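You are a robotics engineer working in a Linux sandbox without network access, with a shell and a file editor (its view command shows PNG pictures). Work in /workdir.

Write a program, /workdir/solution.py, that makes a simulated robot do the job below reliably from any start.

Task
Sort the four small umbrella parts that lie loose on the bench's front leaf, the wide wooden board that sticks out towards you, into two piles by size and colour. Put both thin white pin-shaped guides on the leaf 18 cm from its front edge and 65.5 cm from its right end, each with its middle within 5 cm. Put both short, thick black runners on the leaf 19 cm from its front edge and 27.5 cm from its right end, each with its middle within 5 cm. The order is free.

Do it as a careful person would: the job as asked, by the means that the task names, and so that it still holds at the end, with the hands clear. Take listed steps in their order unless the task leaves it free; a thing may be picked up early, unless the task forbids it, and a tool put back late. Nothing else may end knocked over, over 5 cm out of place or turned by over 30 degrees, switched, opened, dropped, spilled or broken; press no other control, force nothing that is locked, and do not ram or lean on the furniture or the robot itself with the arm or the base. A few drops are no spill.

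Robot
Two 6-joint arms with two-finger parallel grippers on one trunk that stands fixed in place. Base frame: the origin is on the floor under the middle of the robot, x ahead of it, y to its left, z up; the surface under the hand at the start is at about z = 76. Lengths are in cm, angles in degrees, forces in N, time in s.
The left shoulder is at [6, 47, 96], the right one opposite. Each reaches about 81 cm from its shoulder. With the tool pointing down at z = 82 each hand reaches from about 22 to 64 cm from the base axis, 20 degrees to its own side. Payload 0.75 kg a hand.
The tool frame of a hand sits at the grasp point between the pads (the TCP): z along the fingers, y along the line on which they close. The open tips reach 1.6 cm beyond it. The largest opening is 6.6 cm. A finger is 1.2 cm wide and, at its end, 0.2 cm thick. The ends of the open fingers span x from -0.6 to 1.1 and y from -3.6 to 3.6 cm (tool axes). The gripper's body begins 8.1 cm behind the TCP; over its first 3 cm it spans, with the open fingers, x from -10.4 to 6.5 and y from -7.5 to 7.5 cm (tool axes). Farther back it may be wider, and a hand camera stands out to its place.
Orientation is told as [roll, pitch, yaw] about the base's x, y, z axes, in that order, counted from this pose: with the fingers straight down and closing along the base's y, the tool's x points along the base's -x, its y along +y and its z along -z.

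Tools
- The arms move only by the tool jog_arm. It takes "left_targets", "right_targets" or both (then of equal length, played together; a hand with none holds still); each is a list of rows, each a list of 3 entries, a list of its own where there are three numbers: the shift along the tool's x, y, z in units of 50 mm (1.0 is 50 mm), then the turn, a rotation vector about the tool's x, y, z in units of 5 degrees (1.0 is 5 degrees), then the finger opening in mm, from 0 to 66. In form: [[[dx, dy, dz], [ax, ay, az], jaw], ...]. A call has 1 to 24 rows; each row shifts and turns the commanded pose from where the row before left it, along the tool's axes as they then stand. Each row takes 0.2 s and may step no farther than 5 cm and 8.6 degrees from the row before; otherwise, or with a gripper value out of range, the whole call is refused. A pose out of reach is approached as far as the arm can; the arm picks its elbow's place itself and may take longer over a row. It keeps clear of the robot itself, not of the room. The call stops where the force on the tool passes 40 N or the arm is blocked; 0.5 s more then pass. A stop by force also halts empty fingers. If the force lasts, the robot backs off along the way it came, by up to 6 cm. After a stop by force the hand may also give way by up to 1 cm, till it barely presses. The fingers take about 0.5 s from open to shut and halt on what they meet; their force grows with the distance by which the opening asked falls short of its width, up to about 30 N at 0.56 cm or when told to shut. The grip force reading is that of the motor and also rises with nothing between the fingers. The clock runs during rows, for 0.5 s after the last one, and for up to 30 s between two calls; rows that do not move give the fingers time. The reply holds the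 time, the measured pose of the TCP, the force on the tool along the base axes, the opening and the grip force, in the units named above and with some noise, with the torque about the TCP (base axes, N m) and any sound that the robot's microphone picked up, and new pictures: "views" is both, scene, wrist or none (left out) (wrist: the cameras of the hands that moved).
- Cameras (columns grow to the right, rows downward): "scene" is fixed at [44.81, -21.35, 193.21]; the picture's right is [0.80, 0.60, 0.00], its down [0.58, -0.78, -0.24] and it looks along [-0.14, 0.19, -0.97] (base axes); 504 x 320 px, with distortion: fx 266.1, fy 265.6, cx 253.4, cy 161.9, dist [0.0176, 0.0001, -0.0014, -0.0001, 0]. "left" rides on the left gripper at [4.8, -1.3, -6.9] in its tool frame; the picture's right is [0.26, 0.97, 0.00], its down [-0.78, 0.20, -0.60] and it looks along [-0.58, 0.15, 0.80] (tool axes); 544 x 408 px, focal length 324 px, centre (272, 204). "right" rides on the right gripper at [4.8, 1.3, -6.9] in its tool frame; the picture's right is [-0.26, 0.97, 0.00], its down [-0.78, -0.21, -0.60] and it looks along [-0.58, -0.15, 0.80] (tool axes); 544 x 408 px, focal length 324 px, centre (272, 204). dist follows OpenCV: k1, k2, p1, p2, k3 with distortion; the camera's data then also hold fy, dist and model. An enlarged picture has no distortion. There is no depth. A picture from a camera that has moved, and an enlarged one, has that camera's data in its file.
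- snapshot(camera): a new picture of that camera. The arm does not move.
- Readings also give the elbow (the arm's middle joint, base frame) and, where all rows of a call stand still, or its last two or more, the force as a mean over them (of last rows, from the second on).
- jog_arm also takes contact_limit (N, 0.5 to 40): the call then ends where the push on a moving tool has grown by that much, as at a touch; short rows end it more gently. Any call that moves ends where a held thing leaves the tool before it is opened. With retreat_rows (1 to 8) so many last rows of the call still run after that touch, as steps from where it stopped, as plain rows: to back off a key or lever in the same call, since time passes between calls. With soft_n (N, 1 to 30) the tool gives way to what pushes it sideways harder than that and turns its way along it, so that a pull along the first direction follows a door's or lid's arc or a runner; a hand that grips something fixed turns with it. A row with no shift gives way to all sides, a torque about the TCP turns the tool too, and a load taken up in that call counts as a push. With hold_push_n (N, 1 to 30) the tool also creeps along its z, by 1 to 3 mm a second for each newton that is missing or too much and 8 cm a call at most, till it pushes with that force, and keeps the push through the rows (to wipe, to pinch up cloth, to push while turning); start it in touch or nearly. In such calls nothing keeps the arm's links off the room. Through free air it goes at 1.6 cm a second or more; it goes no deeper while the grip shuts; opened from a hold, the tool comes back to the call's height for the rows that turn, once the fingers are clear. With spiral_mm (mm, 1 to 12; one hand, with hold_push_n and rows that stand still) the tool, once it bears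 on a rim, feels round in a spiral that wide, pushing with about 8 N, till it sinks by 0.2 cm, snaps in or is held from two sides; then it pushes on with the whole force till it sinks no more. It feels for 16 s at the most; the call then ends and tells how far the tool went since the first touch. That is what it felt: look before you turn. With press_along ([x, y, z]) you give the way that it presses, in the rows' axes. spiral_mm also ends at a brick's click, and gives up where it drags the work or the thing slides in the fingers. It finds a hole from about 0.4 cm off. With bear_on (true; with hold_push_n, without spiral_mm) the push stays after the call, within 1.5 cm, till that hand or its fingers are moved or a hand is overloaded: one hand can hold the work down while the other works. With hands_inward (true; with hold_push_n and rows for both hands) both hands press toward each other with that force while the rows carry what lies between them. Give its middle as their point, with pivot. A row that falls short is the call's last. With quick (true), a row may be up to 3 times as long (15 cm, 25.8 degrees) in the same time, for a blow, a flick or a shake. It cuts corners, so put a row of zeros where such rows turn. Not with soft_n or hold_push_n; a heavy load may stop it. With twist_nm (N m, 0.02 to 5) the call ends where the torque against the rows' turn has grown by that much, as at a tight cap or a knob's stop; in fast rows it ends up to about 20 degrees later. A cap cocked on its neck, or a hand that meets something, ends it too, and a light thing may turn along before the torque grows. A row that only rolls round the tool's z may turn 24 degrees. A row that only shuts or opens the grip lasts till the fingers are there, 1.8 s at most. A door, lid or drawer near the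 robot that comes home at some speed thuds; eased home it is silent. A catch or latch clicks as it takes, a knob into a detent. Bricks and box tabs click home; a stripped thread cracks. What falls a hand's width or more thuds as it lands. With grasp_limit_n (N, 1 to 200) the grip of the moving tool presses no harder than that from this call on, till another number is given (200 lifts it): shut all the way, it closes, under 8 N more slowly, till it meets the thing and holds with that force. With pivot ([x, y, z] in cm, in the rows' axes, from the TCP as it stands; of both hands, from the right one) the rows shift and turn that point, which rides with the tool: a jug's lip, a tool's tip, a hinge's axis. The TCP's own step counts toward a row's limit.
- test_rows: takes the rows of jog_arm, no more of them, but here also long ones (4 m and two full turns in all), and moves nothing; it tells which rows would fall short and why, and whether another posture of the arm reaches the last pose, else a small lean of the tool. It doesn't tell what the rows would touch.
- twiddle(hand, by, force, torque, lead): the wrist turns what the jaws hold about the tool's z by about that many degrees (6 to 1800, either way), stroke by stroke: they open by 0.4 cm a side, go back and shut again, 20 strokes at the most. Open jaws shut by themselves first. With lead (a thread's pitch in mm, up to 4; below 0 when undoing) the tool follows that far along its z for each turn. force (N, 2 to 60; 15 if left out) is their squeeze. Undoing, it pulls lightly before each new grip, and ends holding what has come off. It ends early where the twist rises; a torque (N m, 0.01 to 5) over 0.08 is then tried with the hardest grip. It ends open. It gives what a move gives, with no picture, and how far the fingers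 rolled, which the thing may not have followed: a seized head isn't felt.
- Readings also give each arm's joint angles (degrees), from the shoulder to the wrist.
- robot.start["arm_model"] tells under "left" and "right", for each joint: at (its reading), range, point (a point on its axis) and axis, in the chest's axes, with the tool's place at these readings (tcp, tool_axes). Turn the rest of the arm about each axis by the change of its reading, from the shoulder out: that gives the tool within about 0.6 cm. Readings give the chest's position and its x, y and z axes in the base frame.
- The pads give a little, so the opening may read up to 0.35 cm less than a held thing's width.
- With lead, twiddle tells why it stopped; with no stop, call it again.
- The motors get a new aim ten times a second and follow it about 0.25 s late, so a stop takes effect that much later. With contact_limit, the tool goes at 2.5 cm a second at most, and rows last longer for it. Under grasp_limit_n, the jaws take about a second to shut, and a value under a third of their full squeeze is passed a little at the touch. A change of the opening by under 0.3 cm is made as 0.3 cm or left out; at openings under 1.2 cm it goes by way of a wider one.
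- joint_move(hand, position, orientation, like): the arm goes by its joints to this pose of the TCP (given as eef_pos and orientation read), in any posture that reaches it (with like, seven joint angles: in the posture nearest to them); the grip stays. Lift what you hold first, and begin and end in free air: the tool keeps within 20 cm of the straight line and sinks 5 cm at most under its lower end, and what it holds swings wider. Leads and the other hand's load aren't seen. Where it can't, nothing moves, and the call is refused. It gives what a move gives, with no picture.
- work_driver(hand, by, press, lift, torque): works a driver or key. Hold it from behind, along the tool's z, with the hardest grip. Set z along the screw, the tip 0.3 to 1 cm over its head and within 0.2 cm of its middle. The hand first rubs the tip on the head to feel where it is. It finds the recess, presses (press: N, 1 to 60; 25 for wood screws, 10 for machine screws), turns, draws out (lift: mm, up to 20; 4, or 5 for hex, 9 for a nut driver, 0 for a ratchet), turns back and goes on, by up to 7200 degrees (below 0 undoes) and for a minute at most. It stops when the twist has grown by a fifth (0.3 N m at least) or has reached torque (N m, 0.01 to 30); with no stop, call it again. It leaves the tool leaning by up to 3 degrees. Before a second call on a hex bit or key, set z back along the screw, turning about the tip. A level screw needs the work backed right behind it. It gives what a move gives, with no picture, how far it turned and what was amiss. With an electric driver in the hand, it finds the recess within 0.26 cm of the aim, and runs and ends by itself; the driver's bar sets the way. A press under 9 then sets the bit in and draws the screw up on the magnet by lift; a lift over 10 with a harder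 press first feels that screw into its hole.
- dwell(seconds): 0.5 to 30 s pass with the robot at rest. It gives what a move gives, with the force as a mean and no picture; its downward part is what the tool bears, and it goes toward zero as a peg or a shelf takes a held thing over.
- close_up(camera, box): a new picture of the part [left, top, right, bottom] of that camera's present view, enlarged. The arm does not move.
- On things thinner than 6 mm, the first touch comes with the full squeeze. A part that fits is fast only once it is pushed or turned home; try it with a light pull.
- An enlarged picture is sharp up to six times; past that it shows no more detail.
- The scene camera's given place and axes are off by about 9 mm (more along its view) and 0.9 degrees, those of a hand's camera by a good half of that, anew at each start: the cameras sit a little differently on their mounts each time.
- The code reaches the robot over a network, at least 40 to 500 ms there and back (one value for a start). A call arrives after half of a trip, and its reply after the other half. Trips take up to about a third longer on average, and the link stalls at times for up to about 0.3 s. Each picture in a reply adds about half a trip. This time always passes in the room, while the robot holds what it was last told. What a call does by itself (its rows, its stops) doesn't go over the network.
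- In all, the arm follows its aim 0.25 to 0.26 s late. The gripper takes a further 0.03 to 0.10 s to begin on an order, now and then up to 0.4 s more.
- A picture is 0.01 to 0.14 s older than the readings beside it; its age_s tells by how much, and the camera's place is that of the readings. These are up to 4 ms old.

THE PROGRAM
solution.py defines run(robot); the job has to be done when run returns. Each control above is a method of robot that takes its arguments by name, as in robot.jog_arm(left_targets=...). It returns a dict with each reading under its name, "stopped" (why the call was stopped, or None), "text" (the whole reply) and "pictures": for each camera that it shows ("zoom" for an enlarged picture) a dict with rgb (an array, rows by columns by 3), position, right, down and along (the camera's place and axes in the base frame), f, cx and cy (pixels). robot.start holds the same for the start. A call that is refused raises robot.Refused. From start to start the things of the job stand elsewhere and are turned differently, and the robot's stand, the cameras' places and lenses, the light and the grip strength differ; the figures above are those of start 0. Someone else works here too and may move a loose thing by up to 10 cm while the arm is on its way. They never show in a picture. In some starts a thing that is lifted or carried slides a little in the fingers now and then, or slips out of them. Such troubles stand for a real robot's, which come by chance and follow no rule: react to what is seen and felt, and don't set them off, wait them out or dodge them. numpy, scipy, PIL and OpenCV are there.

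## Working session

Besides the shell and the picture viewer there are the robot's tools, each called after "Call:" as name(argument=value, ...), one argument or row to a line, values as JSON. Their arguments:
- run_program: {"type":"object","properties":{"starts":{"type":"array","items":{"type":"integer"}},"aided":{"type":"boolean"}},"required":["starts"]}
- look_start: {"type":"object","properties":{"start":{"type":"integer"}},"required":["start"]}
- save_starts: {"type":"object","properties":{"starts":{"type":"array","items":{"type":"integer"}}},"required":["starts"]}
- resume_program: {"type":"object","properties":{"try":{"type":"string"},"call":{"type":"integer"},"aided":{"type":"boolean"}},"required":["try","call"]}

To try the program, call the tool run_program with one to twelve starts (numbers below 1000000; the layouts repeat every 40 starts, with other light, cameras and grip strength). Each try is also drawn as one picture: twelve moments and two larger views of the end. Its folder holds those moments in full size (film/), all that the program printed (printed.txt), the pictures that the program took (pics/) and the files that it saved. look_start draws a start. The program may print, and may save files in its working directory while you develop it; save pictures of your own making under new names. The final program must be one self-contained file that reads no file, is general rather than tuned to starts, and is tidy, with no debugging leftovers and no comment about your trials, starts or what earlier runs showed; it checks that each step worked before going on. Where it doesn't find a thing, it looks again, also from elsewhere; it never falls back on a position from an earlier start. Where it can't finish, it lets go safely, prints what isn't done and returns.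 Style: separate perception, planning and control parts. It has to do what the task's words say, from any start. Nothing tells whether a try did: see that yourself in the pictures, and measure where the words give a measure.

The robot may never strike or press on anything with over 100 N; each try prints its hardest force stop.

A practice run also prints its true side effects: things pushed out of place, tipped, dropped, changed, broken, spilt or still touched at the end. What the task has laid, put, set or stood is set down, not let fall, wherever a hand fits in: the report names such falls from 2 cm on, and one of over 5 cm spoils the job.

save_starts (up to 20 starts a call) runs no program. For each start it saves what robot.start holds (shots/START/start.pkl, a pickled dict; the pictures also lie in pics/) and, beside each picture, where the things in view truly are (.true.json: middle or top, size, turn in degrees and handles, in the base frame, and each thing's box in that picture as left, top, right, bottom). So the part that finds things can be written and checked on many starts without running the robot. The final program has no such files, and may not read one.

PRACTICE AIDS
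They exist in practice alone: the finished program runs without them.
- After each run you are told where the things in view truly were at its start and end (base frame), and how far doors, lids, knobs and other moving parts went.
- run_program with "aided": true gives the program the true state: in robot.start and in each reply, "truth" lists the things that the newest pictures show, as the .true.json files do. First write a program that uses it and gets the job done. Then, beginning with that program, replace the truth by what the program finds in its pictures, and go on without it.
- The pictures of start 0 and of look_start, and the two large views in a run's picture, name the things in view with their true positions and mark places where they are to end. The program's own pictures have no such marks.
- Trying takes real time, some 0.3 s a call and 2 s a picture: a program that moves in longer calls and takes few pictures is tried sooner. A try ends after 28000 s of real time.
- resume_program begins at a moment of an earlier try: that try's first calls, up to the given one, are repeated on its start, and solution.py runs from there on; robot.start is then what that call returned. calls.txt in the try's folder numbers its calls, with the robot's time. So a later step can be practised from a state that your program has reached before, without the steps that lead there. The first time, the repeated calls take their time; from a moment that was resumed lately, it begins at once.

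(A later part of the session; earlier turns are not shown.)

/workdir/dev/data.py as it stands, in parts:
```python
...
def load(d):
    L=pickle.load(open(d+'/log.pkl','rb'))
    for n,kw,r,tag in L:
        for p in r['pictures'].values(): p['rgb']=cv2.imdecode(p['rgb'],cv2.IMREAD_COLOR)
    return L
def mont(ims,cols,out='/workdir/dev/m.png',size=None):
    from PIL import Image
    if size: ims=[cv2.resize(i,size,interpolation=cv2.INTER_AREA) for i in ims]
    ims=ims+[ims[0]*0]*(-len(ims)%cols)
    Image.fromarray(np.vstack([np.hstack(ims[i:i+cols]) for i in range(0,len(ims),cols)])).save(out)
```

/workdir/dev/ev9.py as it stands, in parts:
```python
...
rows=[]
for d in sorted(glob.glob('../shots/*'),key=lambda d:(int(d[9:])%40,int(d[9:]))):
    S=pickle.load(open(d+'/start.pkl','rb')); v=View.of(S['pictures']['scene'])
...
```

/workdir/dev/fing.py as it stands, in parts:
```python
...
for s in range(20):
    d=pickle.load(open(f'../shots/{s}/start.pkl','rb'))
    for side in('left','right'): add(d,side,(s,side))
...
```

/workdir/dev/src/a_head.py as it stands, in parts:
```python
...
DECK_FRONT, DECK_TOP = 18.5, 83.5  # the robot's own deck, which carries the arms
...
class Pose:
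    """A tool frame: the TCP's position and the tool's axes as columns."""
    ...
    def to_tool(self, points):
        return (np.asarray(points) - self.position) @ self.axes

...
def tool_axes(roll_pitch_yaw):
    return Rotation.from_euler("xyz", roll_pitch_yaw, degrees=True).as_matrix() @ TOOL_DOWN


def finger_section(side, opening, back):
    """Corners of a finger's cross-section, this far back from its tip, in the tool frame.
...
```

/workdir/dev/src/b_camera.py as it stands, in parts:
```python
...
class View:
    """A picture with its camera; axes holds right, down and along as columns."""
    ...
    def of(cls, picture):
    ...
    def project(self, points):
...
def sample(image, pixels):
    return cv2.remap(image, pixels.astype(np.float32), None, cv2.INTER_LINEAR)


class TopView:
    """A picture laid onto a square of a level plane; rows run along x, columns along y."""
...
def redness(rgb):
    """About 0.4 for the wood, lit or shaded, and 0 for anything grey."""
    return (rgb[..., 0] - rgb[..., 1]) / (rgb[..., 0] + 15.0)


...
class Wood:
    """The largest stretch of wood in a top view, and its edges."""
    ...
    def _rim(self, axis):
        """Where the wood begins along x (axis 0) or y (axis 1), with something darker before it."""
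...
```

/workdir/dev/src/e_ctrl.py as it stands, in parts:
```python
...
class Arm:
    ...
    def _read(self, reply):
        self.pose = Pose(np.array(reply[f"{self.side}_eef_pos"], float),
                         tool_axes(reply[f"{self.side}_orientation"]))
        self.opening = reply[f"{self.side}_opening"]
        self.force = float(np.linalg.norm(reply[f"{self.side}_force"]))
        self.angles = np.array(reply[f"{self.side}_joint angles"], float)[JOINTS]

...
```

Call:
run_program(
  starts=[51,52,53,54,55,56,57,84],
)

```text
start 51: the program ran to its end; ended at 394 s after 150 calls; force stops 0; side effects: none; picture: runs/014_start51/film.png
truly, at the start (base frame, cm): white spring guide middle [39.1, 7.1, 76.4], turned -128.0 degrees; bench front leaf top [35.0, 18.0, 76.0], turned -90.0 degrees; black runner middle [42.6, -2.1, 77.6], turned -89.0 degrees; white spring guide middle [26.9, 8.1, 76.4], turned -94.0 degrees; black runner middle [38.9, -5.9, 77.6], turned -53.0 degrees; umbrella shaft middle [56.1, -10.0, 77.8], turned -78.0 degrees; umbrella shaft middle [57.9, -11.2, 77.9], turned -80.0 degrees; umbrella shaft middle [56.4, -10.0, 76.7], turned -81.0 degrees; umbrella shaft middle [53.9, -6.5, 76.7], turned -80.0 degrees; umbrella shaft middle [58.8, -13.7, 76.7], turned -80.0 degrees; umbrella shaft middle [59.7, -10.0, 78.7], turned -81.0 degrees; umbrella shaft middle [59.3, -10.8, 77.5], turned -80.0 degrees; umbrella shaft middle [61.4, -15.1, 77.9], turned -81.0 degrees; umbrella shaft middle [61.7, -10.2, 79.1], turned -80.0 degrees; umbrella shaft middle [60.4, -11.4, 76.7], turned -80.0 degrees; umbrella shaft middle [62.5, -15.2, 76.7], turned -80.0 degrees
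truly, at the end (base frame, cm): white spring guide middle [40.3, 21.4, 76.4], turned -53.0 degrees; bench front leaf top [35.0, 18.0, 76.0], turned -90.0 degrees; black runner middle [38.3, -16.2, 77.6], turned -115.0 degrees; white spring guide middle [37.7, 19.3, 76.4], turned -46.0 degrees; black runner middle [39.9, -19.7, 77.6], turned 16.0 degrees; spring coil middle [58.5, -51.7, 77.0], slid to -0.0 (shut 0.0, open -5.5); spring coil middle [58.9, -61.8, 77.5], slid to -0.0 (shut 0.0, open -5.5); spring coil middle [58.9, -50.2, 77.5], slid to -0.0 (shut 0.0, open -5.5); spring coil middle [58.4, -63.2, 77.0], slid to -0.0 (shut 0.0, open -5.5); spring coil middle [62.0, -61.5, 78.8], slid to 0.0 (shut 0.0, open -5.5); spring coil middle [62.0, -49.9, 78.9], slid to 0.0 (shut 0.0, open -5.5); spring coil middle [63.2, -50.2, 78.9], slid to 0.0 (shut 0.0, open -5.5); spring coil middle [58.5, -73.5, 77.5], slid to -0.0 (shut 0.0, open -5.5); spring coil middle [63.6, -61.7, 79.1], slid to 0.0 (shut 0.0, open -5.5); spring coil middle [58.0, -74.9, 77.0], slid to -0.0 (shut 0.0, open -5.5); spring coil middle [65.1, -51.7, 78.8], slid to 0.0 (shut 0.0, open -5.5)
truly, parts that move: spring coil slides from 0 (shut) to -55 (open) mm: -0 at the start, -0 to -0 on the way, 0 at the end
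  r r [42.5 -2.5] rpy 0 -24 30 c26 s1.00 z0.2 w1.97
  g l [27.2  8.4] rpy 0 0 -94 c4 s0.89 z0.1 w0.38
  r r [38.8 -6.3] rpy 0 -16 31 c14 s0.99 z0.1 w1.98
  g l [39.2  7.3] rpy 0 -8 -129 c13 s0.86 z0.0 w0.38
SCRAMBLED [('g', [37.2, -1.5], 52, 0.87), ('g', [30.5, -0.8], 88, 0.86), ('r', [49.3, -1.5], None, 0.97), ('r', [40.6, 1.0], None, 0.95)]
  r r [41.   1.1] rpy 0 -16 43 c14 s1.00 z0.0 w1.97
  r r [50.1 -1.4] rpy 0 -28 11 c45 s0.80 z0.1 w1.97
  g l [37.8 -0.6] rpy 4 -8 -129 c21 s0.86 z0.1 w0.37
  g l [31.2  0.1] rpy 0 0 -92 c4 s0.88 z0.0 w0.37
Done: a guide is 1.5 cm from its place.
Done: a guide is 1.8 cm from its place.
Done: a runner is 2.1 cm from its place.
Done: a runner is 2.1 cm from its place.

start 52: the program ran to its end; ended at 413 s after 170 calls; force stops 0; side effects: none; picture: runs/014_start52/film.png
truly, at the start (base frame, cm): white spring guide middle [43.0, 2.3, 76.4], turned 70.0 degrees; bench front leaf top [40.0, 13.0, 76.0], turned -90.0 degrees; black runner middle [42.9, -10.4, 77.6], turned -24.0 degrees; white spring guide middle [34.2, 3.3, 76.4], turned -66.0 degrees; black runner middle [31.1, -9.7, 77.6], turned 133.0 degrees; umbrella shaft middle [61.1, -15.0, 77.8], turned -78.0 degrees; umbrella shaft middle [58.9, -11.5, 76.7], turned -80.0 degrees; umbrella shaft middle [62.9, -16.2, 77.9], turned -80.0 degrees; umbrella shaft middle [61.4, -15.0, 76.7], turned -81.0 degrees; umbrella shaft middle [64.7, -15.0, 78.7], turned -81.0 degrees; umbrella shaft middle [63.8, -18.7, 76.7], turned -80.0 degrees; umbrella shaft middle [64.3, -15.8, 77.5], turned -80.0 degrees; umbrella shaft middle [66.4, -20.1, 77.9], turned -81.0 degrees; umbrella shaft middle [66.7, -15.2, 79.1], turned -80.0 degrees; umbrella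 shaft middle [65.4, -16.4, 76.7], turned -80.0 degrees; umbrella shaft middle [67.2, -16.7, 77.8], turned -81.0 degrees
truly, at the end (base frame, cm): white spring guide middle [43.6, 14.4, 76.4], turned 128.0 degrees; bench front leaf top [40.0, 13.0, 76.0], turned -90.0 degrees; black runner middle [45.1, -24.3, 77.6], turned -19.0 degrees; white spring guide middle [45.6, 16.5, 76.4], turned -39.0 degrees; black runner middle [45.7, -20.5, 77.6], turned -126.0 degrees; spring coil middle [63.5, -56.7, 77.0], slid to -0.0 (shut 0.0, open -5.5); spring coil middle [63.9, -55.2, 77.5], slid to -0.0 (shut 0.0, open -5.5); spring coil middle [63.9, -66.8, 77.5], slid to -0.0 (shut 0.0, open -5.5); spring coil middle [63.4, -68.2, 77.0], slid to -0.0 (shut 0.0, open -5.5); spring coil middle [67.0, -54.9, 78.9], slid to 0.0 (shut 0.0, open -5.5)
truly, parts that move: spring coil slides from 0 (shut) to -55 (open) mm: -0 at the start, -0 to -0 on the way, 0 at the end
  r r [42.8 -9.9] rpy 0 -16 25 c13 s1.01 z0.1 w1.94
  g r [34.2  3.5] rpy 0 -16 113 c20 s0.90 z-0.1 w0.38
  g r [42.9  2.7] rpy 0 -24 70 c25 s0.85 z0.3 w0.38
  r r [31.1 -9.3] rpy 0 0 36 c0 s1.01 z-0.3 w1.97
SCRAMBLED [('g', [44.1, -7.1], 247, 0.88), ('g', [38.8, -4.4], 126, 0.84), ('r', [48.7, -6.7], None, 0.96), ('r', [34.0, -2.5], None, 0.96)]
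  r r [48.4 -6.2] rpy 0 -16 33 c13 s1.01 z0.3 w1.97
  r r [33.7 -2.2] rpy 0 0 38 c0 s0.99 z-0.1 w1.97
  g l [38.9 -3.6] rpy 0 -16 -50 c16 s0.88 z-0.1 w0.38
  g r [43.9 -6.6] rpy 0 -8 67 c7 s0.88 z0.0 w0.38
  g l [35.5 -0.1] rpy 0 -8 -108 c10 s0.87 z-0.0 w0.38
Done: a guide is 1.9 cm from its place.
Done: a guide is 1.1 cm from its place.
Done: a runner is 1.9 cm from its place.
Done: a runner is 2.0 cm from its place.

start 53: the program ran to its end; ended at 396 s after 145 calls; force stops 0; side effects: none; picture: runs/014_start53/film.png
truly, at the start (base frame, cm): white spring guide middle [33.4, 5.3, 76.4], turned -45.0 degrees; bench front leaf top [35.0, 18.0, 76.0], turned -90.0 degrees; black runner middle [43.9, -3.5, 77.6], turned 132.0 degrees; white spring guide middle [27.6, 5.4, 76.4], turned 74.0 degrees; black runner middle [37.3, -6.1, 77.6], turned -39.0 degrees; umbrella shaft middle [56.1, -10.0, 77.8], turned -78.0 degrees; umbrella shaft middle [53.9, -6.5, 76.7], turned -80.0 degrees; umbrella shaft middle [57.9, -11.2, 77.9], turned -80.0 degrees; umbrella shaft middle [56.4, -10.0, 76.7], turned -81.0 degrees; umbrella shaft middle [59.7, -10.0, 78.7], turned -81.0 degrees; umbrella shaft middle [59.3, -10.8, 77.5], turned -80.0 degrees; umbrella shaft middle [58.8, -13.7, 76.7], turned -80.0 degrees; umbrella shaft middle [61.7, -10.2, 79.1], turned -80.0 degrees; umbrella shaft middle [61.4, -15.1, 77.9], turned -81.0 degrees; umbrella shaft middle [60.4, -11.4, 76.7], turned -80.0 degrees; umbrella shaft middle [62.2, -11.7, 77.8], turned -81.0 degrees
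truly, at the end (base frame, cm): white spring guide middle [37.0, 20.1, 76.4], turned -35.0 degrees; bench front leaf top [35.0, 18.0, 76.0], turned -90.0 degrees; black runner middle [38.6, -18.9, 77.6], turned 179.0 degrees; white spring guide middle [40.2, 21.6, 76.4], turned 131.0 degrees; black runner middle [40.7, -16.3, 77.6], turned -44.0 degrees; spring coil middle [58.5, -51.7, 77.0], slid to -0.0 (shut 0.0, open -5.5); spring coil middle [58.9, -61.8, 77.5], slid to -0.0 (shut 0.0, open -5.5); spring coil middle [58.9, -50.2, 77.5], slid to -0.0 (shut 0.0, open -5.5); spring coil middle [58.4, -63.2, 77.0], slid to -0.0 (shut 0.0, open -5.5); spring coil middle [62.0, -61.5, 78.8], slid to 0.0 (shut 0.0, open -5.5); spring coil middle [62.0, -49.9, 78.9], slid to 0.0 (shut 0.0, open -5.5); spring coil middle [58.5, -73.5, 77.5], slid to -0.0 (shut 0.0, open -5.5); spring coil middle [63.2, -50.2, 78.9], slid to 0.0 (shut 0.0, open -5.5); spring coil middle [63.6, -61.7, 79.1], slid to 0.0 (shut 0.0, open -5.5); spring coil middle [58.0, -74.9, 77.0], slid to -0.0 (shut 0.0, open -5.5); spring coil middle [65.1, -51.7, 78.8], slid to 0.0 (shut 0.0, open -5.5)
truly, parts that move: spring coil slides from 0 (shut) to -55 (open) mm: -0 at the start, -0 to -0 on the way, 0 at the end
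  g l [33.1  5.1] rpy 0 -4 -49 c5 s0.91 z-0.0 w0.36
  r r [44.1 -3.8] rpy 0 -12 28 c9 s1.01 z0.2 w1.96
  r r [37.5 -6.4] rpy 0 -20 32 c17 s0.97 z0.1 w1.98
  g l [27.3  5.2] rpy 0 0 -111 c5 s0.88 z-0.1 w0.36
SCRAMBLED [('g', [35.1, 11.4], 266, 0.89), ('g', [29.1, -1.1], 143, 0.87), ('r', [48.8, -7.8], None, 0.96), ('r', [42.5, 2.9], None, 0.94)]
  r r [ 49.7 -10. ] rpy 0 -12 30 c8 s0.99 z0.0 w1.98
  r r [43.6  0.8] rpy 0 -20 41 c19 s1.00 z0.2 w1.92
  g l [35.7  9.4] rpy 0 0 -100 c5 s0.90 z-0.1 w0.36
  g l [29.5 -3.2] rpy 0 -8 -42 c5 s0.90 z0.0 w0.36
Done: a guide is 1.8 cm from its place.
Done: a guide is 1.8 cm from its place.
Done: a runner is 2.0 cm from its place.
Done: a runner is 1.3 cm from its place.

start 54: the program ran to its end; ended at 351 s after 152 calls; force stops 0; side effects: none; picture: runs/014_start54/film.png
truly, at the start (base frame, cm): white spring guide middle [42.4, 7.2, 76.4], turned 4.0 degrees; bench front leaf top [35.0, 18.0, 76.0], turned -90.0 degrees; black runner middle [45.0, -6.8, 77.6], turned -133.0 degrees; white spring guide middle [30.3, 6.4, 76.4], turned -63.0 degrees; black runner middle [32.8, -9.2, 77.6], turned -144.0 degrees; umbrella shaft middle [56.1, -10.0, 77.8], turned -78.0 degrees; umbrella shaft middle [53.9, -6.5, 76.7], turned -80.0 degrees; umbrella shaft middle [57.9, -11.2, 77.9], turned -80.0 degrees; umbrella shaft middle [56.4, -10.0, 76.7], turned -81.0 degrees; umbrella shaft middle [59.7, -10.0, 78.7], turned -81.0 degrees; umbrella shaft middle [59.3, -10.8, 77.5], turned -80.0 degrees; umbrella shaft middle [58.8, -13.7, 76.7], turned -80.0 degrees; umbrella shaft middle [61.7, -10.2, 79.1], turned -80.0 degrees; umbrella shaft middle [61.4, -15.1, 77.9], turned -81.0 degrees;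 umbrella shaft middle [60.4, -11.4, 76.7], turned -80.0 degrees; umbrella shaft middle [62.2, -11.7, 77.8], turned -81.0 degrees
truly, at the end (base frame, cm): white spring guide middle [40.3, 22.3, 76.4], turned -28.0 degrees; bench front leaf top [35.0, 18.0, 76.0], turned -90.0 degrees; black runner middle [39.8, -16.1, 77.6], turned -44.0 degrees; white spring guide middle [38.0, 19.4, 76.4], turned -33.0 degrees; black runner middle [41.2, -19.3, 77.6], turned -51.0 degrees; spring coil middle [58.5, -51.7, 77.0], slid to -0.0 (shut 0.0, open -5.5); spring coil middle [58.9, -61.8, 77.5], slid to -0.0 (shut 0.0, open -5.5); spring coil middle [58.9, -50.2, 77.5], slid to -0.0 (shut 0.0, open -5.5); spring coil middle [58.4, -63.2, 77.0], slid to -0.0 (shut 0.0, open -5.5); spring coil middle [62.0, -61.5, 78.8], slid to 0.0 (shut 0.0, open -5.5); spring coil middle [62.0, -49.9, 78.9], slid to 0.0 (shut 0.0, open -5.5); spring coil middle [63.2, -50.2, 78.9], slid to 0.0 (shut 0.0, open -5.5); spring coil middle [58.5, -73.5, 77.5], slid to -0.0 (shut 0.0, open -5.5); spring coil middle [63.6, -61.7, 79.1], slid to 0.0 (shut 0.0, open -5.5); spring coil middle [58.0, -74.9, 77.0], slid to -0.0 (shut 0.0, open -5.5); spring coil middle [65.1, -51.7, 78.8], slid to 0.0 (shut 0.0, open -5.5)
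truly, parts that move: spring coil slides from 0 (shut) to -55 (open) mm: 0 at the start, 0 to 0 on the way, 0 at the end
  g l [42.2  6.3] rpy 0 -24 2 c25 s0.87 z0.4 w0.38
  r r [32.6 -9.1] rpy 0 0 34 c1 s1.00 z-0.1 w1.98
  g l [30.   5.4] rpy 0 -4 -63 c4 s0.91 z0.2 w0.38
  r r [45.1 -6.9] rpy 0 -28 25 c31 s1.01 z0.1 w1.96
SCRAMBLED [('g', [46.2, -1.8], 169, 0.88), ('g', [32.7, -1.7], 58, 0.87), ('r', [36.6, -3.3], None, 0.96), ('r', [48.0, 1.7], None, 0.95)]
  r r [35.2 -2.1] rpy 0 0 36 c1 s0.99 z-0.3 w2.02
  r r [47.   2.6] rpy 0 -28 50 c34 s1.00 z0.1 w1.97
  g l [44.9 -1.9] rpy 0 -28 -13 c33 s0.87 z0.7 w0.38
  g l [31.  -1.7] rpy 0 -4 -122 c9 s0.91 z0.2 w0.38
Done: a guide is 1.8 cm from its place.
Done: a guide is 2.1 cm from its place.
Done: a runner is 1.4 cm from its place.
Done: a runner is 2.1 cm from its place.

start 55: the program ran to its end; ended at 448 s after 169 calls; force stops 0; side effects: none; picture: runs/014_start55/film.png
truly, at the start (base frame, cm): white spring guide middle [42.6, 9.7, 76.4], turned 152.0 degrees; bench front leaf top [35.0, 18.0, 76.0], turned -90.0 degrees; black runner middle [44.4, -1.5, 77.6], turned -13.0 degrees; white spring guide middle [25.2, 8.0, 76.4], turned -54.0 degrees; black runner middle [36.5, -4.1, 77.6], turned -22.0 degrees; umbrella shaft middle [56.1, -10.0, 77.8], turned -78.0 degrees; umbrella shaft middle [53.9, -6.5, 76.7], turned -80.0 degrees; umbrella shaft middle [57.9, -11.2, 77.9], turned -80.0 degrees; umbrella shaft middle [56.4, -10.0, 76.7], turned -81.0 degrees; umbrella shaft middle [59.7, -10.0, 78.7], turned -81.0 degrees; umbrella shaft middle [58.8, -13.7, 76.7], turned -80.0 degrees; umbrella shaft middle [59.3, -10.8, 77.5], turned -80.0 degrees; umbrella shaft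 middle [61.4, -15.1, 77.9], turned -81.0 degrees; umbrella shaft middle [61.7, -10.2, 79.1], turned -80.0 degrees; umbrella shaft middle [60.4, -11.4, 76.7], turned -80.0 degrees; umbrella shaft middle [62.2, -11.7, 77.8], turned -81.0 degrees
truly, at the end (base frame, cm): white spring guide middle [39.4, 21.7, 76.4], turned 146.0 degrees; bench front leaf top [35.0, 18.0, 76.0], turned -90.0 degrees; black runner middle [40.0, -16.2, 77.6], turned -67.0 degrees; white spring guide middle [37.2, 19.4, 76.4], turned -36.0 degrees; black runner middle [41.0, -19.6, 77.6], turned 29.0 degrees; spring coil middle [58.5, -51.7, 77.0], slid to -0.0 (shut 0.0, open -5.5); spring coil middle [58.9, -61.8, 77.5], slid to -0.0 (shut 0.0, open -5.5); spring coil middle [58.9, -50.2, 77.5], slid to -0.0 (shut 0.0, open -5.5); spring coil middle [58.4, -63.2, 77.0], slid to -0.0 (shut 0.0, open -5.5); spring coil middle [62.0, -61.5, 78.8], slid to 0.0 (shut 0.0, open -5.5); spring coil middle [62.0, -49.9, 78.9], slid to 0.0 (shut 0.0, open -5.5); spring coil middle [63.2, -50.2, 78.9], slid to 0.0 (shut 0.0, open -5.5); spring coil middle [58.5, -73.5, 77.5], slid to -0.0 (shut 0.0, open -5.5); spring coil middle [63.6, -61.7, 79.1], slid to 0.0 (shut 0.0, open -5.5); spring coil middle [58.0, -74.9, 77.0], slid to -0.0 (shut 0.0, open -5.5); spring coil middle [65.1, -51.7, 78.8], slid to 0.0 (shut 0.0, open -5.5)
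truly, parts that move: spring coil slides from 0 (shut) to -55 (open) mm: -0 at the start, -0 to -0 on the way, 0 at the end
  r r [36.6 -4.1] rpy 0 -8 34 c8 s0.98 z0.0 w1.96
  g l [25.   8.1] rpy 0 8 -53 c15 s0.89 z-0.0 w0.38
  g l [42.7  9.8] rpy 0 -12 -27 c12 s0.86 z0.2 w0.38
  r l [44.4 -1.4] rpy 0 -20 -51 c23 s0.99 z0.2 w1.99
SCRAMBLED [('g', [45.3, 2.5], 12, 0.85), ('g', [30.3, -0.3], 101, 0.83), ('r', [46.6, 6.5], None, 0.97), ('r', [31.9, 2.4], None, 0.95)]
  r r [32.6  3.4] rpy 0 -8 32 c9 s1.01 z0.1 w1.96
  r l [47.2  7.3] rpy 0 -12 6 c14 s0.90 z0.3 w1.99
  r r [27.9 -1.4] rpy 0 0 34 c0 s0.76 z-0.3 w1.98
  g l [46.   3.5] rpy -4 -12 12 c25 s0.89 z0.1 w0.38
  g l [30.8  1. ] rpy 0 0 -79 c3 s0.88 z-0.0 w0.38
Done: a guide is 1.5 cm from its place.
Done: a guide is 1.8 cm from its place.
Done: a runner is 2.3 cm from its place.
Done: a runner is 1.4 cm from its place.

start 56: the program ran to its end; ended at 368 s after 147 calls; force stops 0; side effects: none; picture: runs/014_start56/film.png
truly, at the start (base frame, cm): white spring guide middle [44.8, 4.9, 76.4], turned 68.0 degrees; bench front leaf top [40.0, 13.0, 76.0], turned -90.0 degrees; black runner middle [48.0, -8.9, 77.6], turned 95.0 degrees; white spring guide middle [35.9, 5.8, 76.4], turned -89.0 degrees; black runner middle [41.8, -9.5, 77.6], turned 168.0 degrees; umbrella shaft middle [61.1, -15.0, 77.8], turned -78.0 degrees; umbrella shaft middle [63.0, -16.2, 77.9], turned -80.0 degrees; umbrella shaft middle [63.8, -18.7, 76.7], turned -80.0 degrees; umbrella shaft middle [61.4, -15.0, 76.7], turned -81.0 degrees; umbrella shaft middle [66.4, -20.1, 77.9], turned -81.0 degrees; umbrella shaft middle [64.7, -15.0, 78.7], turned -81.0 degrees; umbrella shaft middle [64.3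, -15.8, 77.5], turned -80.0 degrees; umbrella shaft middle [58.9, -11.5, 76.7], turned -80.0 degrees; umbrella shaft middle [67.5, -20.2, 76.7], turned -80.0 degrees; umbrella shaft middle [66.7, -15.2, 79.1], turned -80.0 degrees; umbrella shaft middle [65.4, -16.3, 76.7], turned -80.0 degrees
truly, at the end (base frame, cm): white spring guide middle [45.8, 17.9, 76.4], turned 136.0 degrees; bench front leaf top [40.0, 13.0, 76.0], turned -90.0 degrees; black runner middle [46.1, -20.0, 77.6], turned 132.0 degrees; white spring guide middle [44.0, 15.4, 76.4], turned -43.0 degrees; black runner middle [44.4, -23.7, 77.6], turned -142.0 degrees; spring coil middle [63.5, -56.7, 77.0], slid to -0.0 (shut 0.0, open -5.5); spring coil middle [63.9, -55.2, 77.5], slid to -0.0 (shut 0.0, open -5.5); spring coil middle [63.9, -66.8, 77.5], slid to -0.0 (shut 0.0, open -5.5); spring coil middle [63.5, -68.2, 77.0], slid to -0.0 (shut 0.0, open -5.5); spring coil middle [67.0, -54.9, 78.9], slid to 0.0 (shut 0.0, open -5.5)
truly, parts that move: spring coil slides from 0 (shut) to -55 (open) mm: -0 at the start, -0 to -0 on the way, 0 at the end
  r r [48.3 -8.8] rpy 0 -28 22 c36 s0.95 z0.1 w1.77
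  r r [41.8 -9.3] rpy 0 -16 26 c12 s0.96 z0.1 w1.88
  g l [44.9  5. ] rpy 0 -28 -105 c34 s0.83 z0.9 w0.38
  scramble: the left arm stopped (stopped in row 7 (left hand): the held thing left the tool; the commanded pose is now the measured one)
  g l [36.4  6.8] rpy 0 -8 -82 c8 s0.87 z0.2 w0.38
SCRAMBLED [('g', [34.2, -0.1], 108, 0.86), ('g', [46.9, -0.9], 330, 0.86), ('r', [49.0, -5.8], None, 0.97), ('r', [52.4, -1.1], None, 0.96)]
  r r [49.3 -7.2] rpy 0 -16 32 c12 s0.97 z0.2 w1.94
  r r [52.8 -2.4] rpy 0 -28 43 c35 s0.94 z-0.1 w1.94
  g l [47.8 -1.2] rpy 0 -28 -21 c35 s0.80 z0.0 w0.38
  g l [34.7 -0.7] rpy 0 -8 -65 c6 s0.86 z0.1 w0.38
Done: a guide is 0.8 cm from its place.
Done: a guide is 2.4 cm from its place.
Done: a runner is 1.8 cm from its place.
Done: a runner is 2.3 cm from its place.

start 57: the program ran to its end; ended at 394 s after 162 calls; force stops 0; side effects: none; picture: runs/014_start57/film.png
truly, at the start (base frame, cm): white spring guide middle [47.9, 1.2, 76.4], turned -133.0 degrees; bench front leaf top [40.0, 13.0, 76.0], turned -90.0 degrees; black runner middle [46.6, -11.4, 77.6], turned -170.0 degrees; white spring guide middle [29.4, 0.1, 76.4], turned -139.0 degrees; black runner middle [42.4, -10.3, 77.6], turned -167.0 degrees; umbrella shaft middle [61.1, -15.0, 77.8], turned -78.0 degrees; umbrella shaft middle [58.9, -11.5, 76.7], turned -80.0 degrees; umbrella shaft middle [62.9, -16.2, 77.9], turned -80.0 degrees; umbrella shaft middle [61.4, -15.0, 76.7], turned -81.0 degrees; umbrella shaft middle [63.8, -18.7, 76.7], turned -80.0 degrees; umbrella shaft middle [64.7, -15.0, 78.7], turned -81.0 degrees; umbrella shaft middle [64.3, -15.8, 77.5], turned -80.0 degrees; umbrella shaft middle [66.4, -20.1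, 77.9], turned -81.0 degrees; umbrella shaft middle [66.7, -15.2, 79.1], turned -80.0 degrees; umbrella shaft middle [65.4, -16.4, 76.7], turned -80.0 degrees; umbrella shaft middle [67.2, -16.7, 77.8], turned -81.0 degrees
truly, at the end (base frame, cm): white spring guide middle [43.2, 14.1, 76.3], turned 154.0 degrees; bench front leaf top [40.0, 13.0, 76.0], turned -90.0 degrees; black runner middle [46.4, -21.4, 77.6], turned -135.0 degrees; white spring guide middle [45.4, 16.6, 76.4], turned 148.0 degrees; black runner middle [44.3, -24.4, 77.6], turned -151.0 degrees; spring coil middle [63.5, -56.7, 77.0], slid to -0.0 (shut 0.0, open -5.5); spring coil middle [63.9, -55.2, 77.5], slid to -0.0 (shut 0.0, open -5.5); spring coil middle [63.9, -66.8, 77.5], slid to -0.0 (shut 0.0, open -5.5); spring coil middle [63.4, -68.2, 77.0], slid to -0.0 (shut 0.0, open -5.5); spring coil middle [67.0, -54.9, 78.9], slid to 0.0 (shut 0.0, open -5.5)
truly, parts that move: spring coil slides from 0 (shut) to -55 (open) mm: -0 at the start, -0 to -0 on the way, 0 at the end
  r r [ 42.3 -10.5] rpy 0 -16 15 c14 s0.84 z-0.0 w1.98
  g l [29.7  0.8] rpy 0 0 -139 c7 s0.82 z-0.1 w0.39
  r r [ 46.6 -11.6] rpy 0 -24 21 c23 s0.99 z0.1 w2.00
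  g r [48.4  1.3] rpy 0 -24 45 c34 s0.78 z0.5 w0.39
SCRAMBLED [('g', [42.6, -7.6], 344, 0.89), ('g', [37.2, 2.8], 27, 0.87), ('r', [48.1, -7.0], None, 0.97), ('r', [52.8, -8.6], None, 0.97)]
  r r [48.9 -5.8] rpy 0 -16 23 c15 s0.97 z0.1 w1.98
  r r [53.4 -7.5] rpy 0 -24 29 c22 s0.80 z0.1 w1.98
  g l [38.5  4.5] rpy 0 0 27 c7 s0.88 z-0.1 w0.39
  g l [44.  -6.3] rpy -4 -32 -15 c55 s0.76 z0.6 w0.39
Looking again: the left arm stopped (stopped in row 10 (left hand): the held thing left the tool; the commanded pose is now the measured one).
  g l [43.9  6.6] rpy 0 -8 2 c7 s0.88 z0.0 w0.39
Done: a guide is 1.5 cm from its place.
Done: a guide is 1.8 cm from its place.
Done: a runner is 2.1 cm from its place.
Done: a runner is 1.7 cm from its place.

start 84: the program crashed; ended at 12 s after 6 calls; force stops 0; side effects: none; picture: runs/014_start84/film.png
truly, at the start (base frame, cm): white spring guide middle [48.5, 1.2, 76.4], turned 13.0 degrees; bench front leaf top [40.0, 13.0, 76.0], turned -90.0 degrees; black runner middle [36.8, -13.5, 77.6], turned 117.0 degrees; white spring guide middle [32.0, 0.8, 76.4], turned 93.0 degrees; black runner middle [32.8, -13.7, 77.6], turned 6.0 degrees; umbrella shaft middle [58.9, -11.5, 76.7], turned -80.0 degrees; umbrella shaft middle [61.1, -15.0, 77.8], turned -78.0 degrees; umbrella shaft middle [63.0, -16.2, 77.9], turned -80.0 degrees; umbrella shaft middle [61.4, -15.0, 76.7], turned -81.0 degrees; umbrella shaft middle [63.8, -18.7, 76.7], turned -80.0 degrees; umbrella shaft middle [64.7, -15.0, 78.7], turned -81.0 degrees; umbrella shaft middle [64.3, -15.8, 77.5], turned -80.0 degrees; umbrella shaft middle [66.4, -20.1, 77.9], turned -81.0 degrees; umbrella shaft middle [66.7, -15.2, 79.1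], turned -80.0 degrees; umbrella shaft middle [65.4, -16.3, 76.7], turned -80.0 degrees; umbrella shaft middle [67.2, -16.6, 77.8], turned -81.0 degrees
truly, at the end (base frame, cm): white spring guide middle [48.5, 1.2, 76.4], turned 13.0 degrees; bench front leaf top [40.0, 13.0, 76.0], turned -90.0 degrees; black runner middle [36.8, -13.5, 77.6], turned 117.0 degrees; white spring guide middle [32.0, 0.8, 76.4], turned 93.0 degrees; black runner middle [32.8, -13.7, 77.6], turned 6.0 degrees
truly, parts that move: spring coil slides from 0 (shut) to -55 (open) mm: 0 at the start, 0 to 0 on the way, 0 at the end
Traceback (most recent call last):
  File "solution.py", line 1507, in run
    try: _run(L)
         ~~~~^^^
  File "solution.py", line 1488, in run
    job=Job(robot); _scramble(job); job.work(); job.report()
                    ~~~~~~~~~^^^^^
  File "solution.py", line 1440, in _scramble
    job.measure_leaf()
    ~~~~~~~~~~~~~~~~^^
  File "solution.py", line 1263, in measure_leaf
    raise Setback("the leaf's front edge was not found")
<run_path>.Setback: the leaf's front edge was not found
```

```bash
cd /workdir/dev; cat lib.py data.py ev10.py; ls ../runs/014_start84/pics; ls ../shots | wc -l
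```

```text
import os
_d=os.path.dirname(os.path.abspath(__file__))
exec(compile(''.join(open(_d+'/src/'+f).read() for f in('a_head.py','b_camera.py','c_perc.py','d_plan.py','e_ctrl.py')),'all','exec'))
from data import *
import time,sys
np.set_printoptions(precision=2,suppress=True,linewidth=170)
cv2.setNumThreads(1)
def V(e): return View.of({**e['pic'],'rgb':cv2.imdecode(e['pic']['rgb'],1)})
def tparts(e): return [Part(GUIDE if 'guide' in t['name'] else RUNNER,np.array(t['centre'][:2]),None if t['centre'][2]>77.4 else t['yaw']) for t in e['truth'] if 'guide' in t['name'] or 'runner' in t['name']]
def draw(v,parts,col=(0,255,0),im=None,ratios=None):
    im=v.rgb.copy() if im is None else im
    for i,p in enumerate(parts):
        sh=0 if ratios is None else (ratios[i]-1)*(p.middle-v.position)
        for c in p.cylinders():
            cv2.polylines(im,[cv2.convexHull(np.round(v.project(c+sh)*16).astype('i4'))],True,col,1,cv2.LINE_AA,4)
        u=v.project(p.middle).astype(int); cv2.putText(im,'%.2f'%p.score,(int(u[0])+15,int(u[1])-10),0,.5,col)
    return im
import pickle,glob,cv2,numpy as np
def load(d):
    L=pickle.load(open(d+'/log.pkl','rb'))
    for n,kw,r,tag in L:
        for p in r['pictures'].values(): p['rgb']=cv2.imdecode(p['rgb'],cv2.IMREAD_COLOR)
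    return L
def mont(ims,cols,out='/workdir/dev/m.png',size=None):
    from PIL import Image
    if size: ims=[cv2.resize(i,size,interpolation=cv2.INTER_AREA) for i in ims]
    ims=ims+[ims[0]*0]*(-len(ims)%cols)
    Image.fromarray(np.vstack([np.hstack(ims[i:i+cols]) for i in range(0,len(ims),cols)])).save(out)
from lib import *
import json
for d in sorted(glob.glob('../runs/0*/log.pkl')):
    L=pickle.load(open(d,'rb'))
    try: r=[l for l in L if l[0]=='snapshot' and 'scene' in l[2]['pictures']][0][2]
    except Exception: continue
    p=r['pictures']['scene']
    if np.ndim(p['rgb'])==3: continue
    v=View.of({**p,'rgb':cv2.imdecode(p['rgb'],1)}); leaf=find_leaf(v); w=Wood(TopView(v,(60,0),90,.25))
    m=leaf.measure(w._rim(0)); m2=leaf.measure(w._rim(1))
    print(d[17:-8],leaf.corner.round(1),'%.1f'%heading_of(leaf.axes[0]),leaf.end_shows,(abs(m[:,0])<.4).sum()//4,(abs(m2[:,1])<.4).sum()//4,end=' | ')
000_left.json
000_left.png
000_right.json
000_right.png
000_scene.json
000_scene.png
004_scene.json
004_scene.png
007_scene.json
007_scene.png
60
```

```bash
cd /workdir/dev; cat > t84.py <<'EOF'
from lib import *
L=load('../runs/014_start84')
r=[l for l in L if l[0]=='snapshot'][0][2]
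v=View.of(r['pictures']['scene']); top=TopView(v,(60,0),90,.25); w=Wood(top)
im=top.rgb.astype('u1').copy(); 
rim=((w._rim(0)+.125-top.origin)/.25).round().astype(int)
a=im.copy(); a[w.mask]=(a[w.mask]*.5+[0,100,0]).astype('u1'); a[rim[:,0],rim[:,1]]=(255,255,0)
red=(np.clip(redness(top.rgb)*500,0,255)).astype('u1')
mont([cv2.resize(v.rgb,(721,721)),a[::-1,::-1],np.dstack([red]*3)[::-1,::-1]],3,size=(560,560))
print(np.median(redness(top.rgb)[redness(top.rgb)>.2]))
EOF
python t84.py
```

```text
nan
numpy/_core/fromnumeric.py:3860: RuntimeWarning: Mean of empty slice.
  return _methods._mean(a, axis=axis, dtype=dtype,
numpy/_core/_methods.py:144: RuntimeWarning: invalid value encountered in divide
  ret = ret.dtype.type(ret / rcount)
```

View /workdir/dev/m.png

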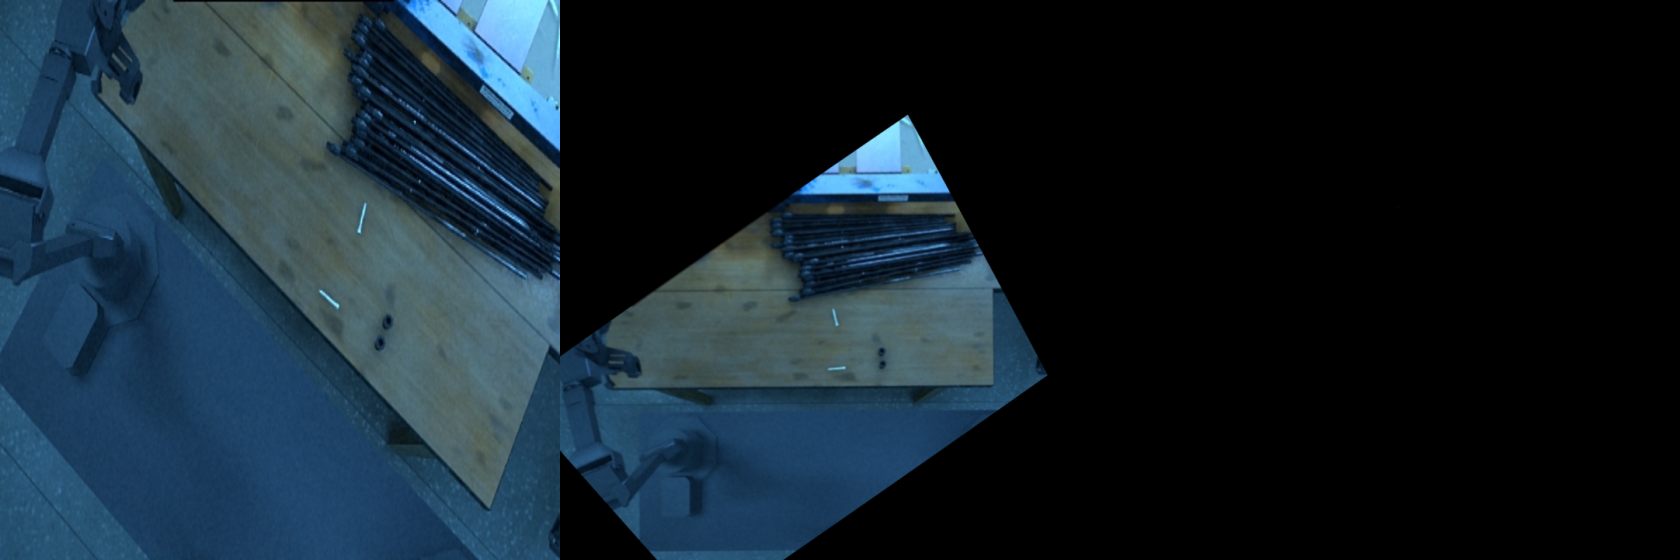

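```bash
cd /workdir/dev; cat > cast.py <<'EOF'
from lib import *
ims={'scene':[],'left':[],'right':[]}
ids=sorted(int(os.path.basename(d)) for d in glob.glob('../shots/*'))
for s in ids:
    st=pickle.load(open(f'../shots/{s}/start.pkl','rb'))
    for c in ims:
        im=cv2.resize(np.asarray(st['pictures'][c]['rgb']),(126,84),interpolation=cv2.INTER_AREA); cv2.putText(im,str(s),(2,12),0,.4,(0,255,0)); ims[c].append(im)
mont(ims['scene']+ims['left']+ims['right'],12)
EOF
python cast.py
```

```text
(no output)
```

View /workdir/dev/m.png

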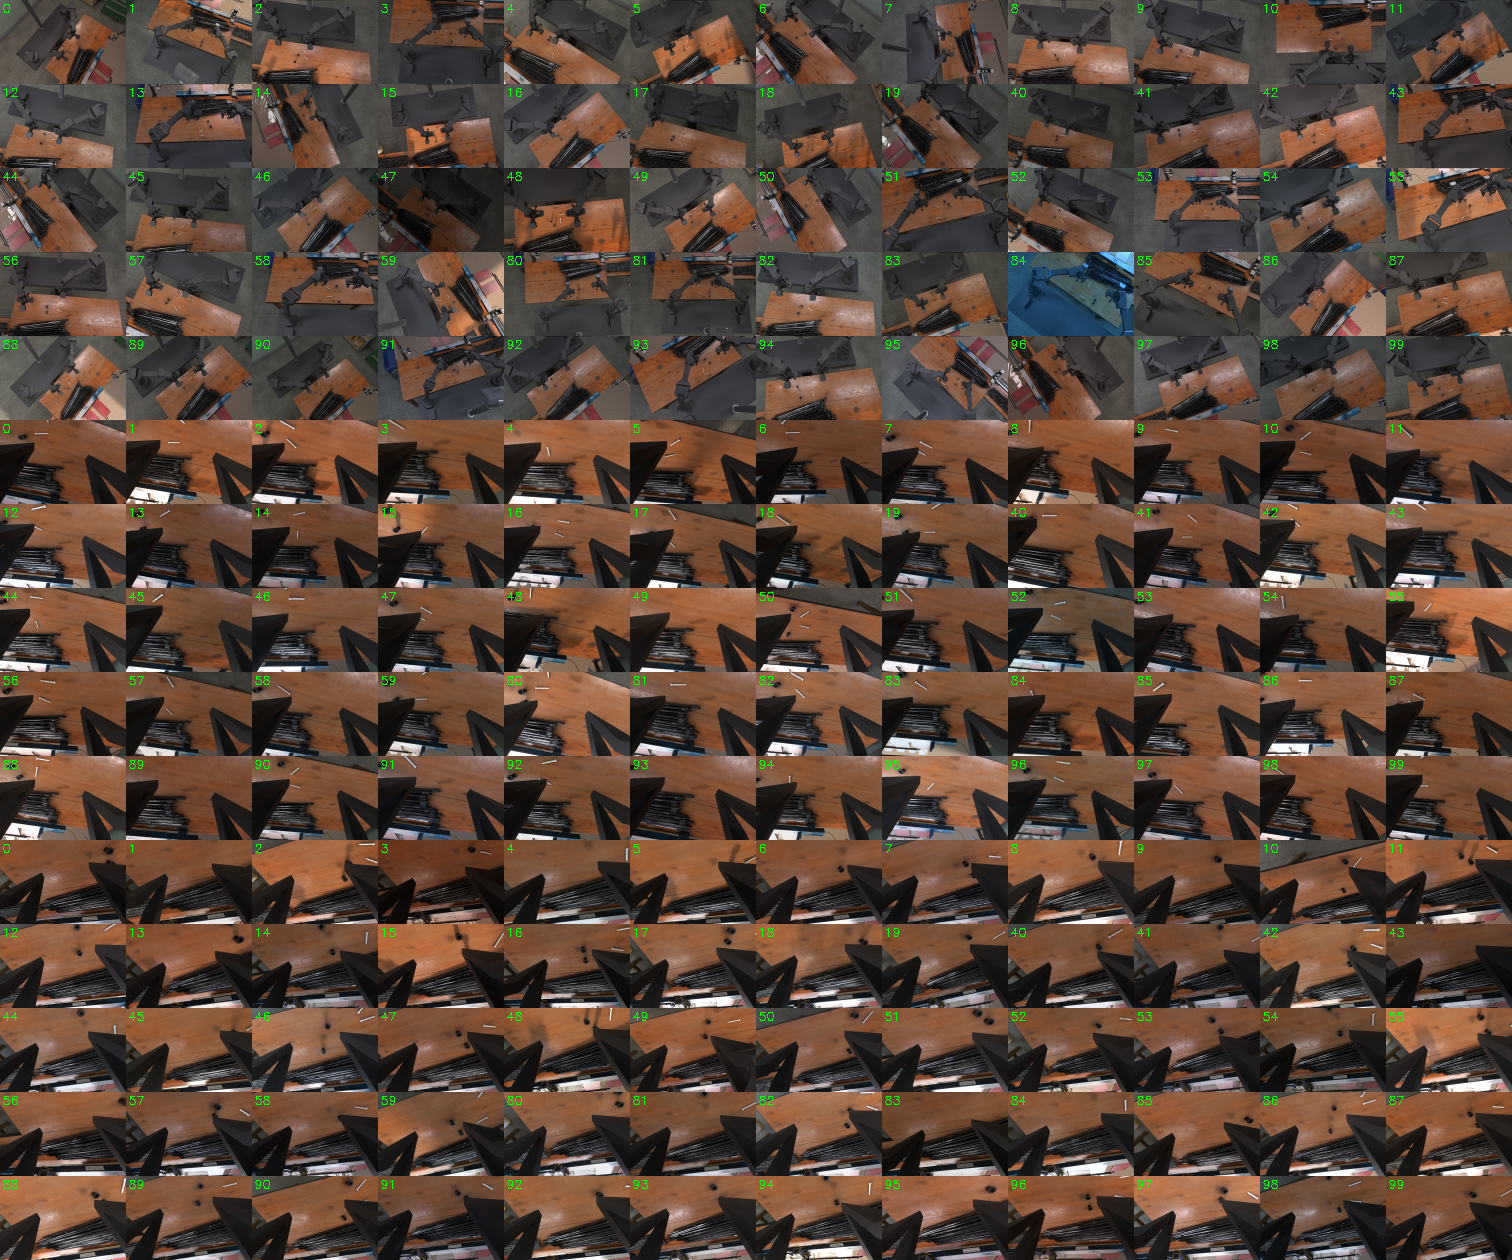

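```bash
cd /workdir/dev; cat > cast2.py <<'EOF'
from lib import *
ids=sorted(int(os.path.basename(d)) for d in glob.glob('../shots/*'))
rows={'scene':[],'left':[],'right':[]}
def ch(c): return np.log(c[[0,2]]/c[1])
for s in ids:
    st=pickle.load(open(f'../shots/{s}/start.pkl','rb'))
    v=View.of(st['pictures']['scene'])
    g=np.array([[(x,y,DECK_TOP) for x in np.linspace(-15,12,20)] for y in np.linspace(-30,30,40)])
    px=v.project(g); ok=np.all((px>0)&(px<v.size-1),-1)
    deck=np.median(sample(v.rgb.astype('f4'),px)[ok],0)
    g=np.array([[(x,y,76) for x in np.linspace(32,50,20)] for y in np.linspace(-40,60,80)])
    px=v.project(g); ok2=np.all((px>0)&(px<v.size-1),-1)
    wood=np.median(sample(v.rgb.astype('f4'),px)[ok2],0)
    rows['scene'].append([s,ok.mean(),*deck,*wood,*ch(deck),*ch(wood)])
    for side in('left','right'):
        pose=Pose(np.array(st[side+'_eef_pos']),tool_axes(st[side+'_orientation']))
        v=View.of(st['pictures'][side]); m=replace(v,position=pose.to_tool(v.position),axes=pose.axes.T@v.axes)
        hid=np.zeros(v.rgb.shape[:2],'u1')
        for sd in(-1,1):
            cv2.fillConvexPoly(hid,cv2.convexHull(m.project(np.vstack([finger_section(sd,6.6,b) for b in(0,7.5)])).astype('i4')),1)
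        sm=cv2.GaussianBlur(v.rgb.astype('f4'),(0,0),2)
        fin=np.median(sm[cv2.erode(hid,np.ones((41,41)))>0],0)
        px=v.project(g); ok2=np.all((px>0)&(px<v.size-1),-1)&(sample(cv2.dilate(hid,np.ones((41,41))),px)==0)
        wood=np.median(sample(sm,px)[ok2],0)
        rows[side].append([s,ok2.mean(),*fin,*wood,*ch(fin),*ch(wood)])
for c,r in rows.items():
    r=np.array(r); print(c,'shown min',r[:,1].min()); print(' med',np.median(r[:,2:],0)); d=r[:,10:12]-r[:,8:10]
    print(' neutral pct',np.percentile(r[:,8:10],[0,5,95,100],axis=0).T.ravel()); print(' wood pct',np.percentile(r[:,10:],[0,5,95,100],axis=0).T.ravel()); print(' diff pct',np.percentile(d,[0,5,50,95,100],axis=0).T.ravel())
    o=np.argsort(-np.abs(r[:,10:]-np.median(r[:,10:],0)).sum(1))[:3]; print(r[o])
EOF
python cast2.py
cat > cast3.py <<'EOF'
from lib import *
for d,c in(('../runs/014_start52','left'),('../runs/014_start84','scene')):
    for n,kw,r,tag in load(d):
        if c in r['pictures']:
            im=r['pictures'][c]['rgb']; print(np.median(im[380:,:30].reshape(-1,3),0) if c=='left' else '',np.median(im[100:250,200:330].reshape(-1,3),0),end=' |')
    print()
EOF
python cast3.py
```

```text
scene shown min 0.64625
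 med [ 55.85  54.85  58.52 129.36  87.87  63.53   0.     0.06   0.41  -0.32]
 neutral pct [-0.82 -0.07  0.07  0.09 -0.03 -0.01  0.12  0.43]
 wood pct [-0.27  0.33  0.48  0.52 -0.49 -0.4  -0.22  0.04]
 diff pct [ 0.35  0.36  0.41  0.45  0.54 -0.48 -0.45 -0.38 -0.3  -0.27]
[[ 84.     0.81  29.63  66.95 102.81  70.05  91.94  96.12  -0.82   0.43  -0.27   0.04]
 [ 48.     1.    46.9   44.24  43.52 145.18  86.21  52.59   0.06  -0.02   0.52  -0.49]
 [ 97.     1.    57.52  58.35  63.76 144.47 103.68  86.13  -0.01   0.09   0.33  -0.19]]
left shown min 0.28625
 med [ 24.08  22.06  20.85 127.95  83.88  56.99   0.13  -0.05   0.43  -0.38]
 neutral pct [-0.16  0.01  0.25  0.33 -0.2  -0.15  0.07  0.11]
 wood pct [ 0.24  0.38  0.5   0.52 -0.48 -0.46 -0.31 -0.28]
 diff pct [ 0.17  0.23  0.31  0.4   0.43 -0.41 -0.39 -0.33 -0.28 -0.26]
[[ 52.     0.42  14.12  16.57  18.5   96.52  76.    57.5   -0.16   0.11   0.24  -0.28]
 [  5.     0.43  18.48  14.75  13.81 134.54  80.22  49.74   0.23  -0.07   0.52  -0.48]
 [ 55.     0.48  34.62  30.49  28.19 188.2  113.33  70.09   0.13  -0.08   0.51  -0.48]]
right shown min 0.15
 med [ 23.17  21.54  21.39 134.48  85.56  58.74   0.05  -0.02   0.43  -0.38]
 neutral pct [-0.07 -0.02  0.2   0.29 -0.21 -0.11  0.06  0.09]
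 wood pct [ 0.35  0.38  0.5   0.59 -0.5  -0.47 -0.32 -0.3 ]
 diff pct [ 0.26  0.3   0.37  0.43  0.44 -0.47 -0.41 -0.36 -0.29 -0.24]
[[  3.     0.36  13.97  10.43   8.46 101.36  56.04  34.21   0.29  -0.21   0.59  -0.49]
 [ 15.     0.32  20.95  16.29  15.34 180.5  107.55  65.32   0.25  -0.06   0.52  -0.5 ]
 [  2.     0.34  28.73  23.63  21.6  169.64 102.85  64.59   0.2   -0.09   0.5   -0.47]]
[201. 221. 224.] [96. 74. 55.] |[ 73. 101. 105.] [104.  91.  80.] |[ 74. 101. 106.] [108.  97.  89.] |[52. 64. 72.] [98. 79. 64.] |[28. 33. 37.] [89. 71. 56.] |
 [35. 71. 94.] | [38. 73. 97.] | [35. 72. 97.] |
```

Call:
save_starts(
  starts=[120,121,122,123,124,125,126,127,128,129,130,131,132,133,134,135,136,137,138,139],
)

```text
shots/120: start.pkl, pics/000_scene.true.json, pics/000_right.true.json, pics/000_left.true.json
shots/121: start.pkl, pics/000_scene.true.json, pics/000_right.true.json, pics/000_left.true.json
shots/122: start.pkl, pics/000_scene.true.json, pics/000_right.true.json, pics/000_left.true.json
shots/123: start.pkl, pics/000_scene.true.json, pics/000_right.true.json, pics/000_left.true.json
shots/124: start.pkl, pics/000_scene.true.json, pics/000_right.true.json, pics/000_left.true.json
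shots/125: start.pkl, pics/000_scene.true.json, pics/000_right.true.json, pics/000_left.true.json
shots/126: start.pkl, pics/000_scene.true.json, pics/000_right.true.json, pics/000_left.true.json
shots/127: start.pkl, pics/000_scene.true.json, pics/000_right.true.json, pics/000_left.true.json
shots/128: start.pkl, pics/000_scene.true.json, pics/000_right.true.json, pics/000_left.true.json
shots/129: start.pkl, pics/000_scene.true.json, pics/000_right.true.json, pics/000_left.true.json
shots/130: start.pkl, pics/000_scene.true.json, pics/000_right.true.json, pics/000_left.true.json
shots/131: start.pkl, pics/000_scene.true.json, pics/000_right.true.json, pics/000_left.true.json
shots/132: start.pkl, pics/000_scene.true.json, pics/000_right.true.json, pics/000_left.true.json
shots/133: start.pkl, pics/000_scene.true.json, pics/000_right.true.json, pics/000_left.true.json
shots/134: start.pkl, pics/000_scene.true.json, pics/000_right.true.json, pics/000_left.true.json
shots/135: start.pkl, pics/000_scene.true.json, pics/000_right.true.json, pics/000_left.true.json
shots/136: start.pkl, pics/000_scene.true.json, pics/000_right.true.json, pics/000_left.true.json
shots/137: start.pkl, pics/000_scene.true.json, pics/000_right.true.json, pics/000_left.true.json
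shots/138: start.pkl, pics/000_scene.true.json, pics/000_right.true.json, pics/000_left.true.json
shots/139: start.pkl, pics/000_scene.true.json, pics/000_right.true.json, pics/000_left.true.json
```

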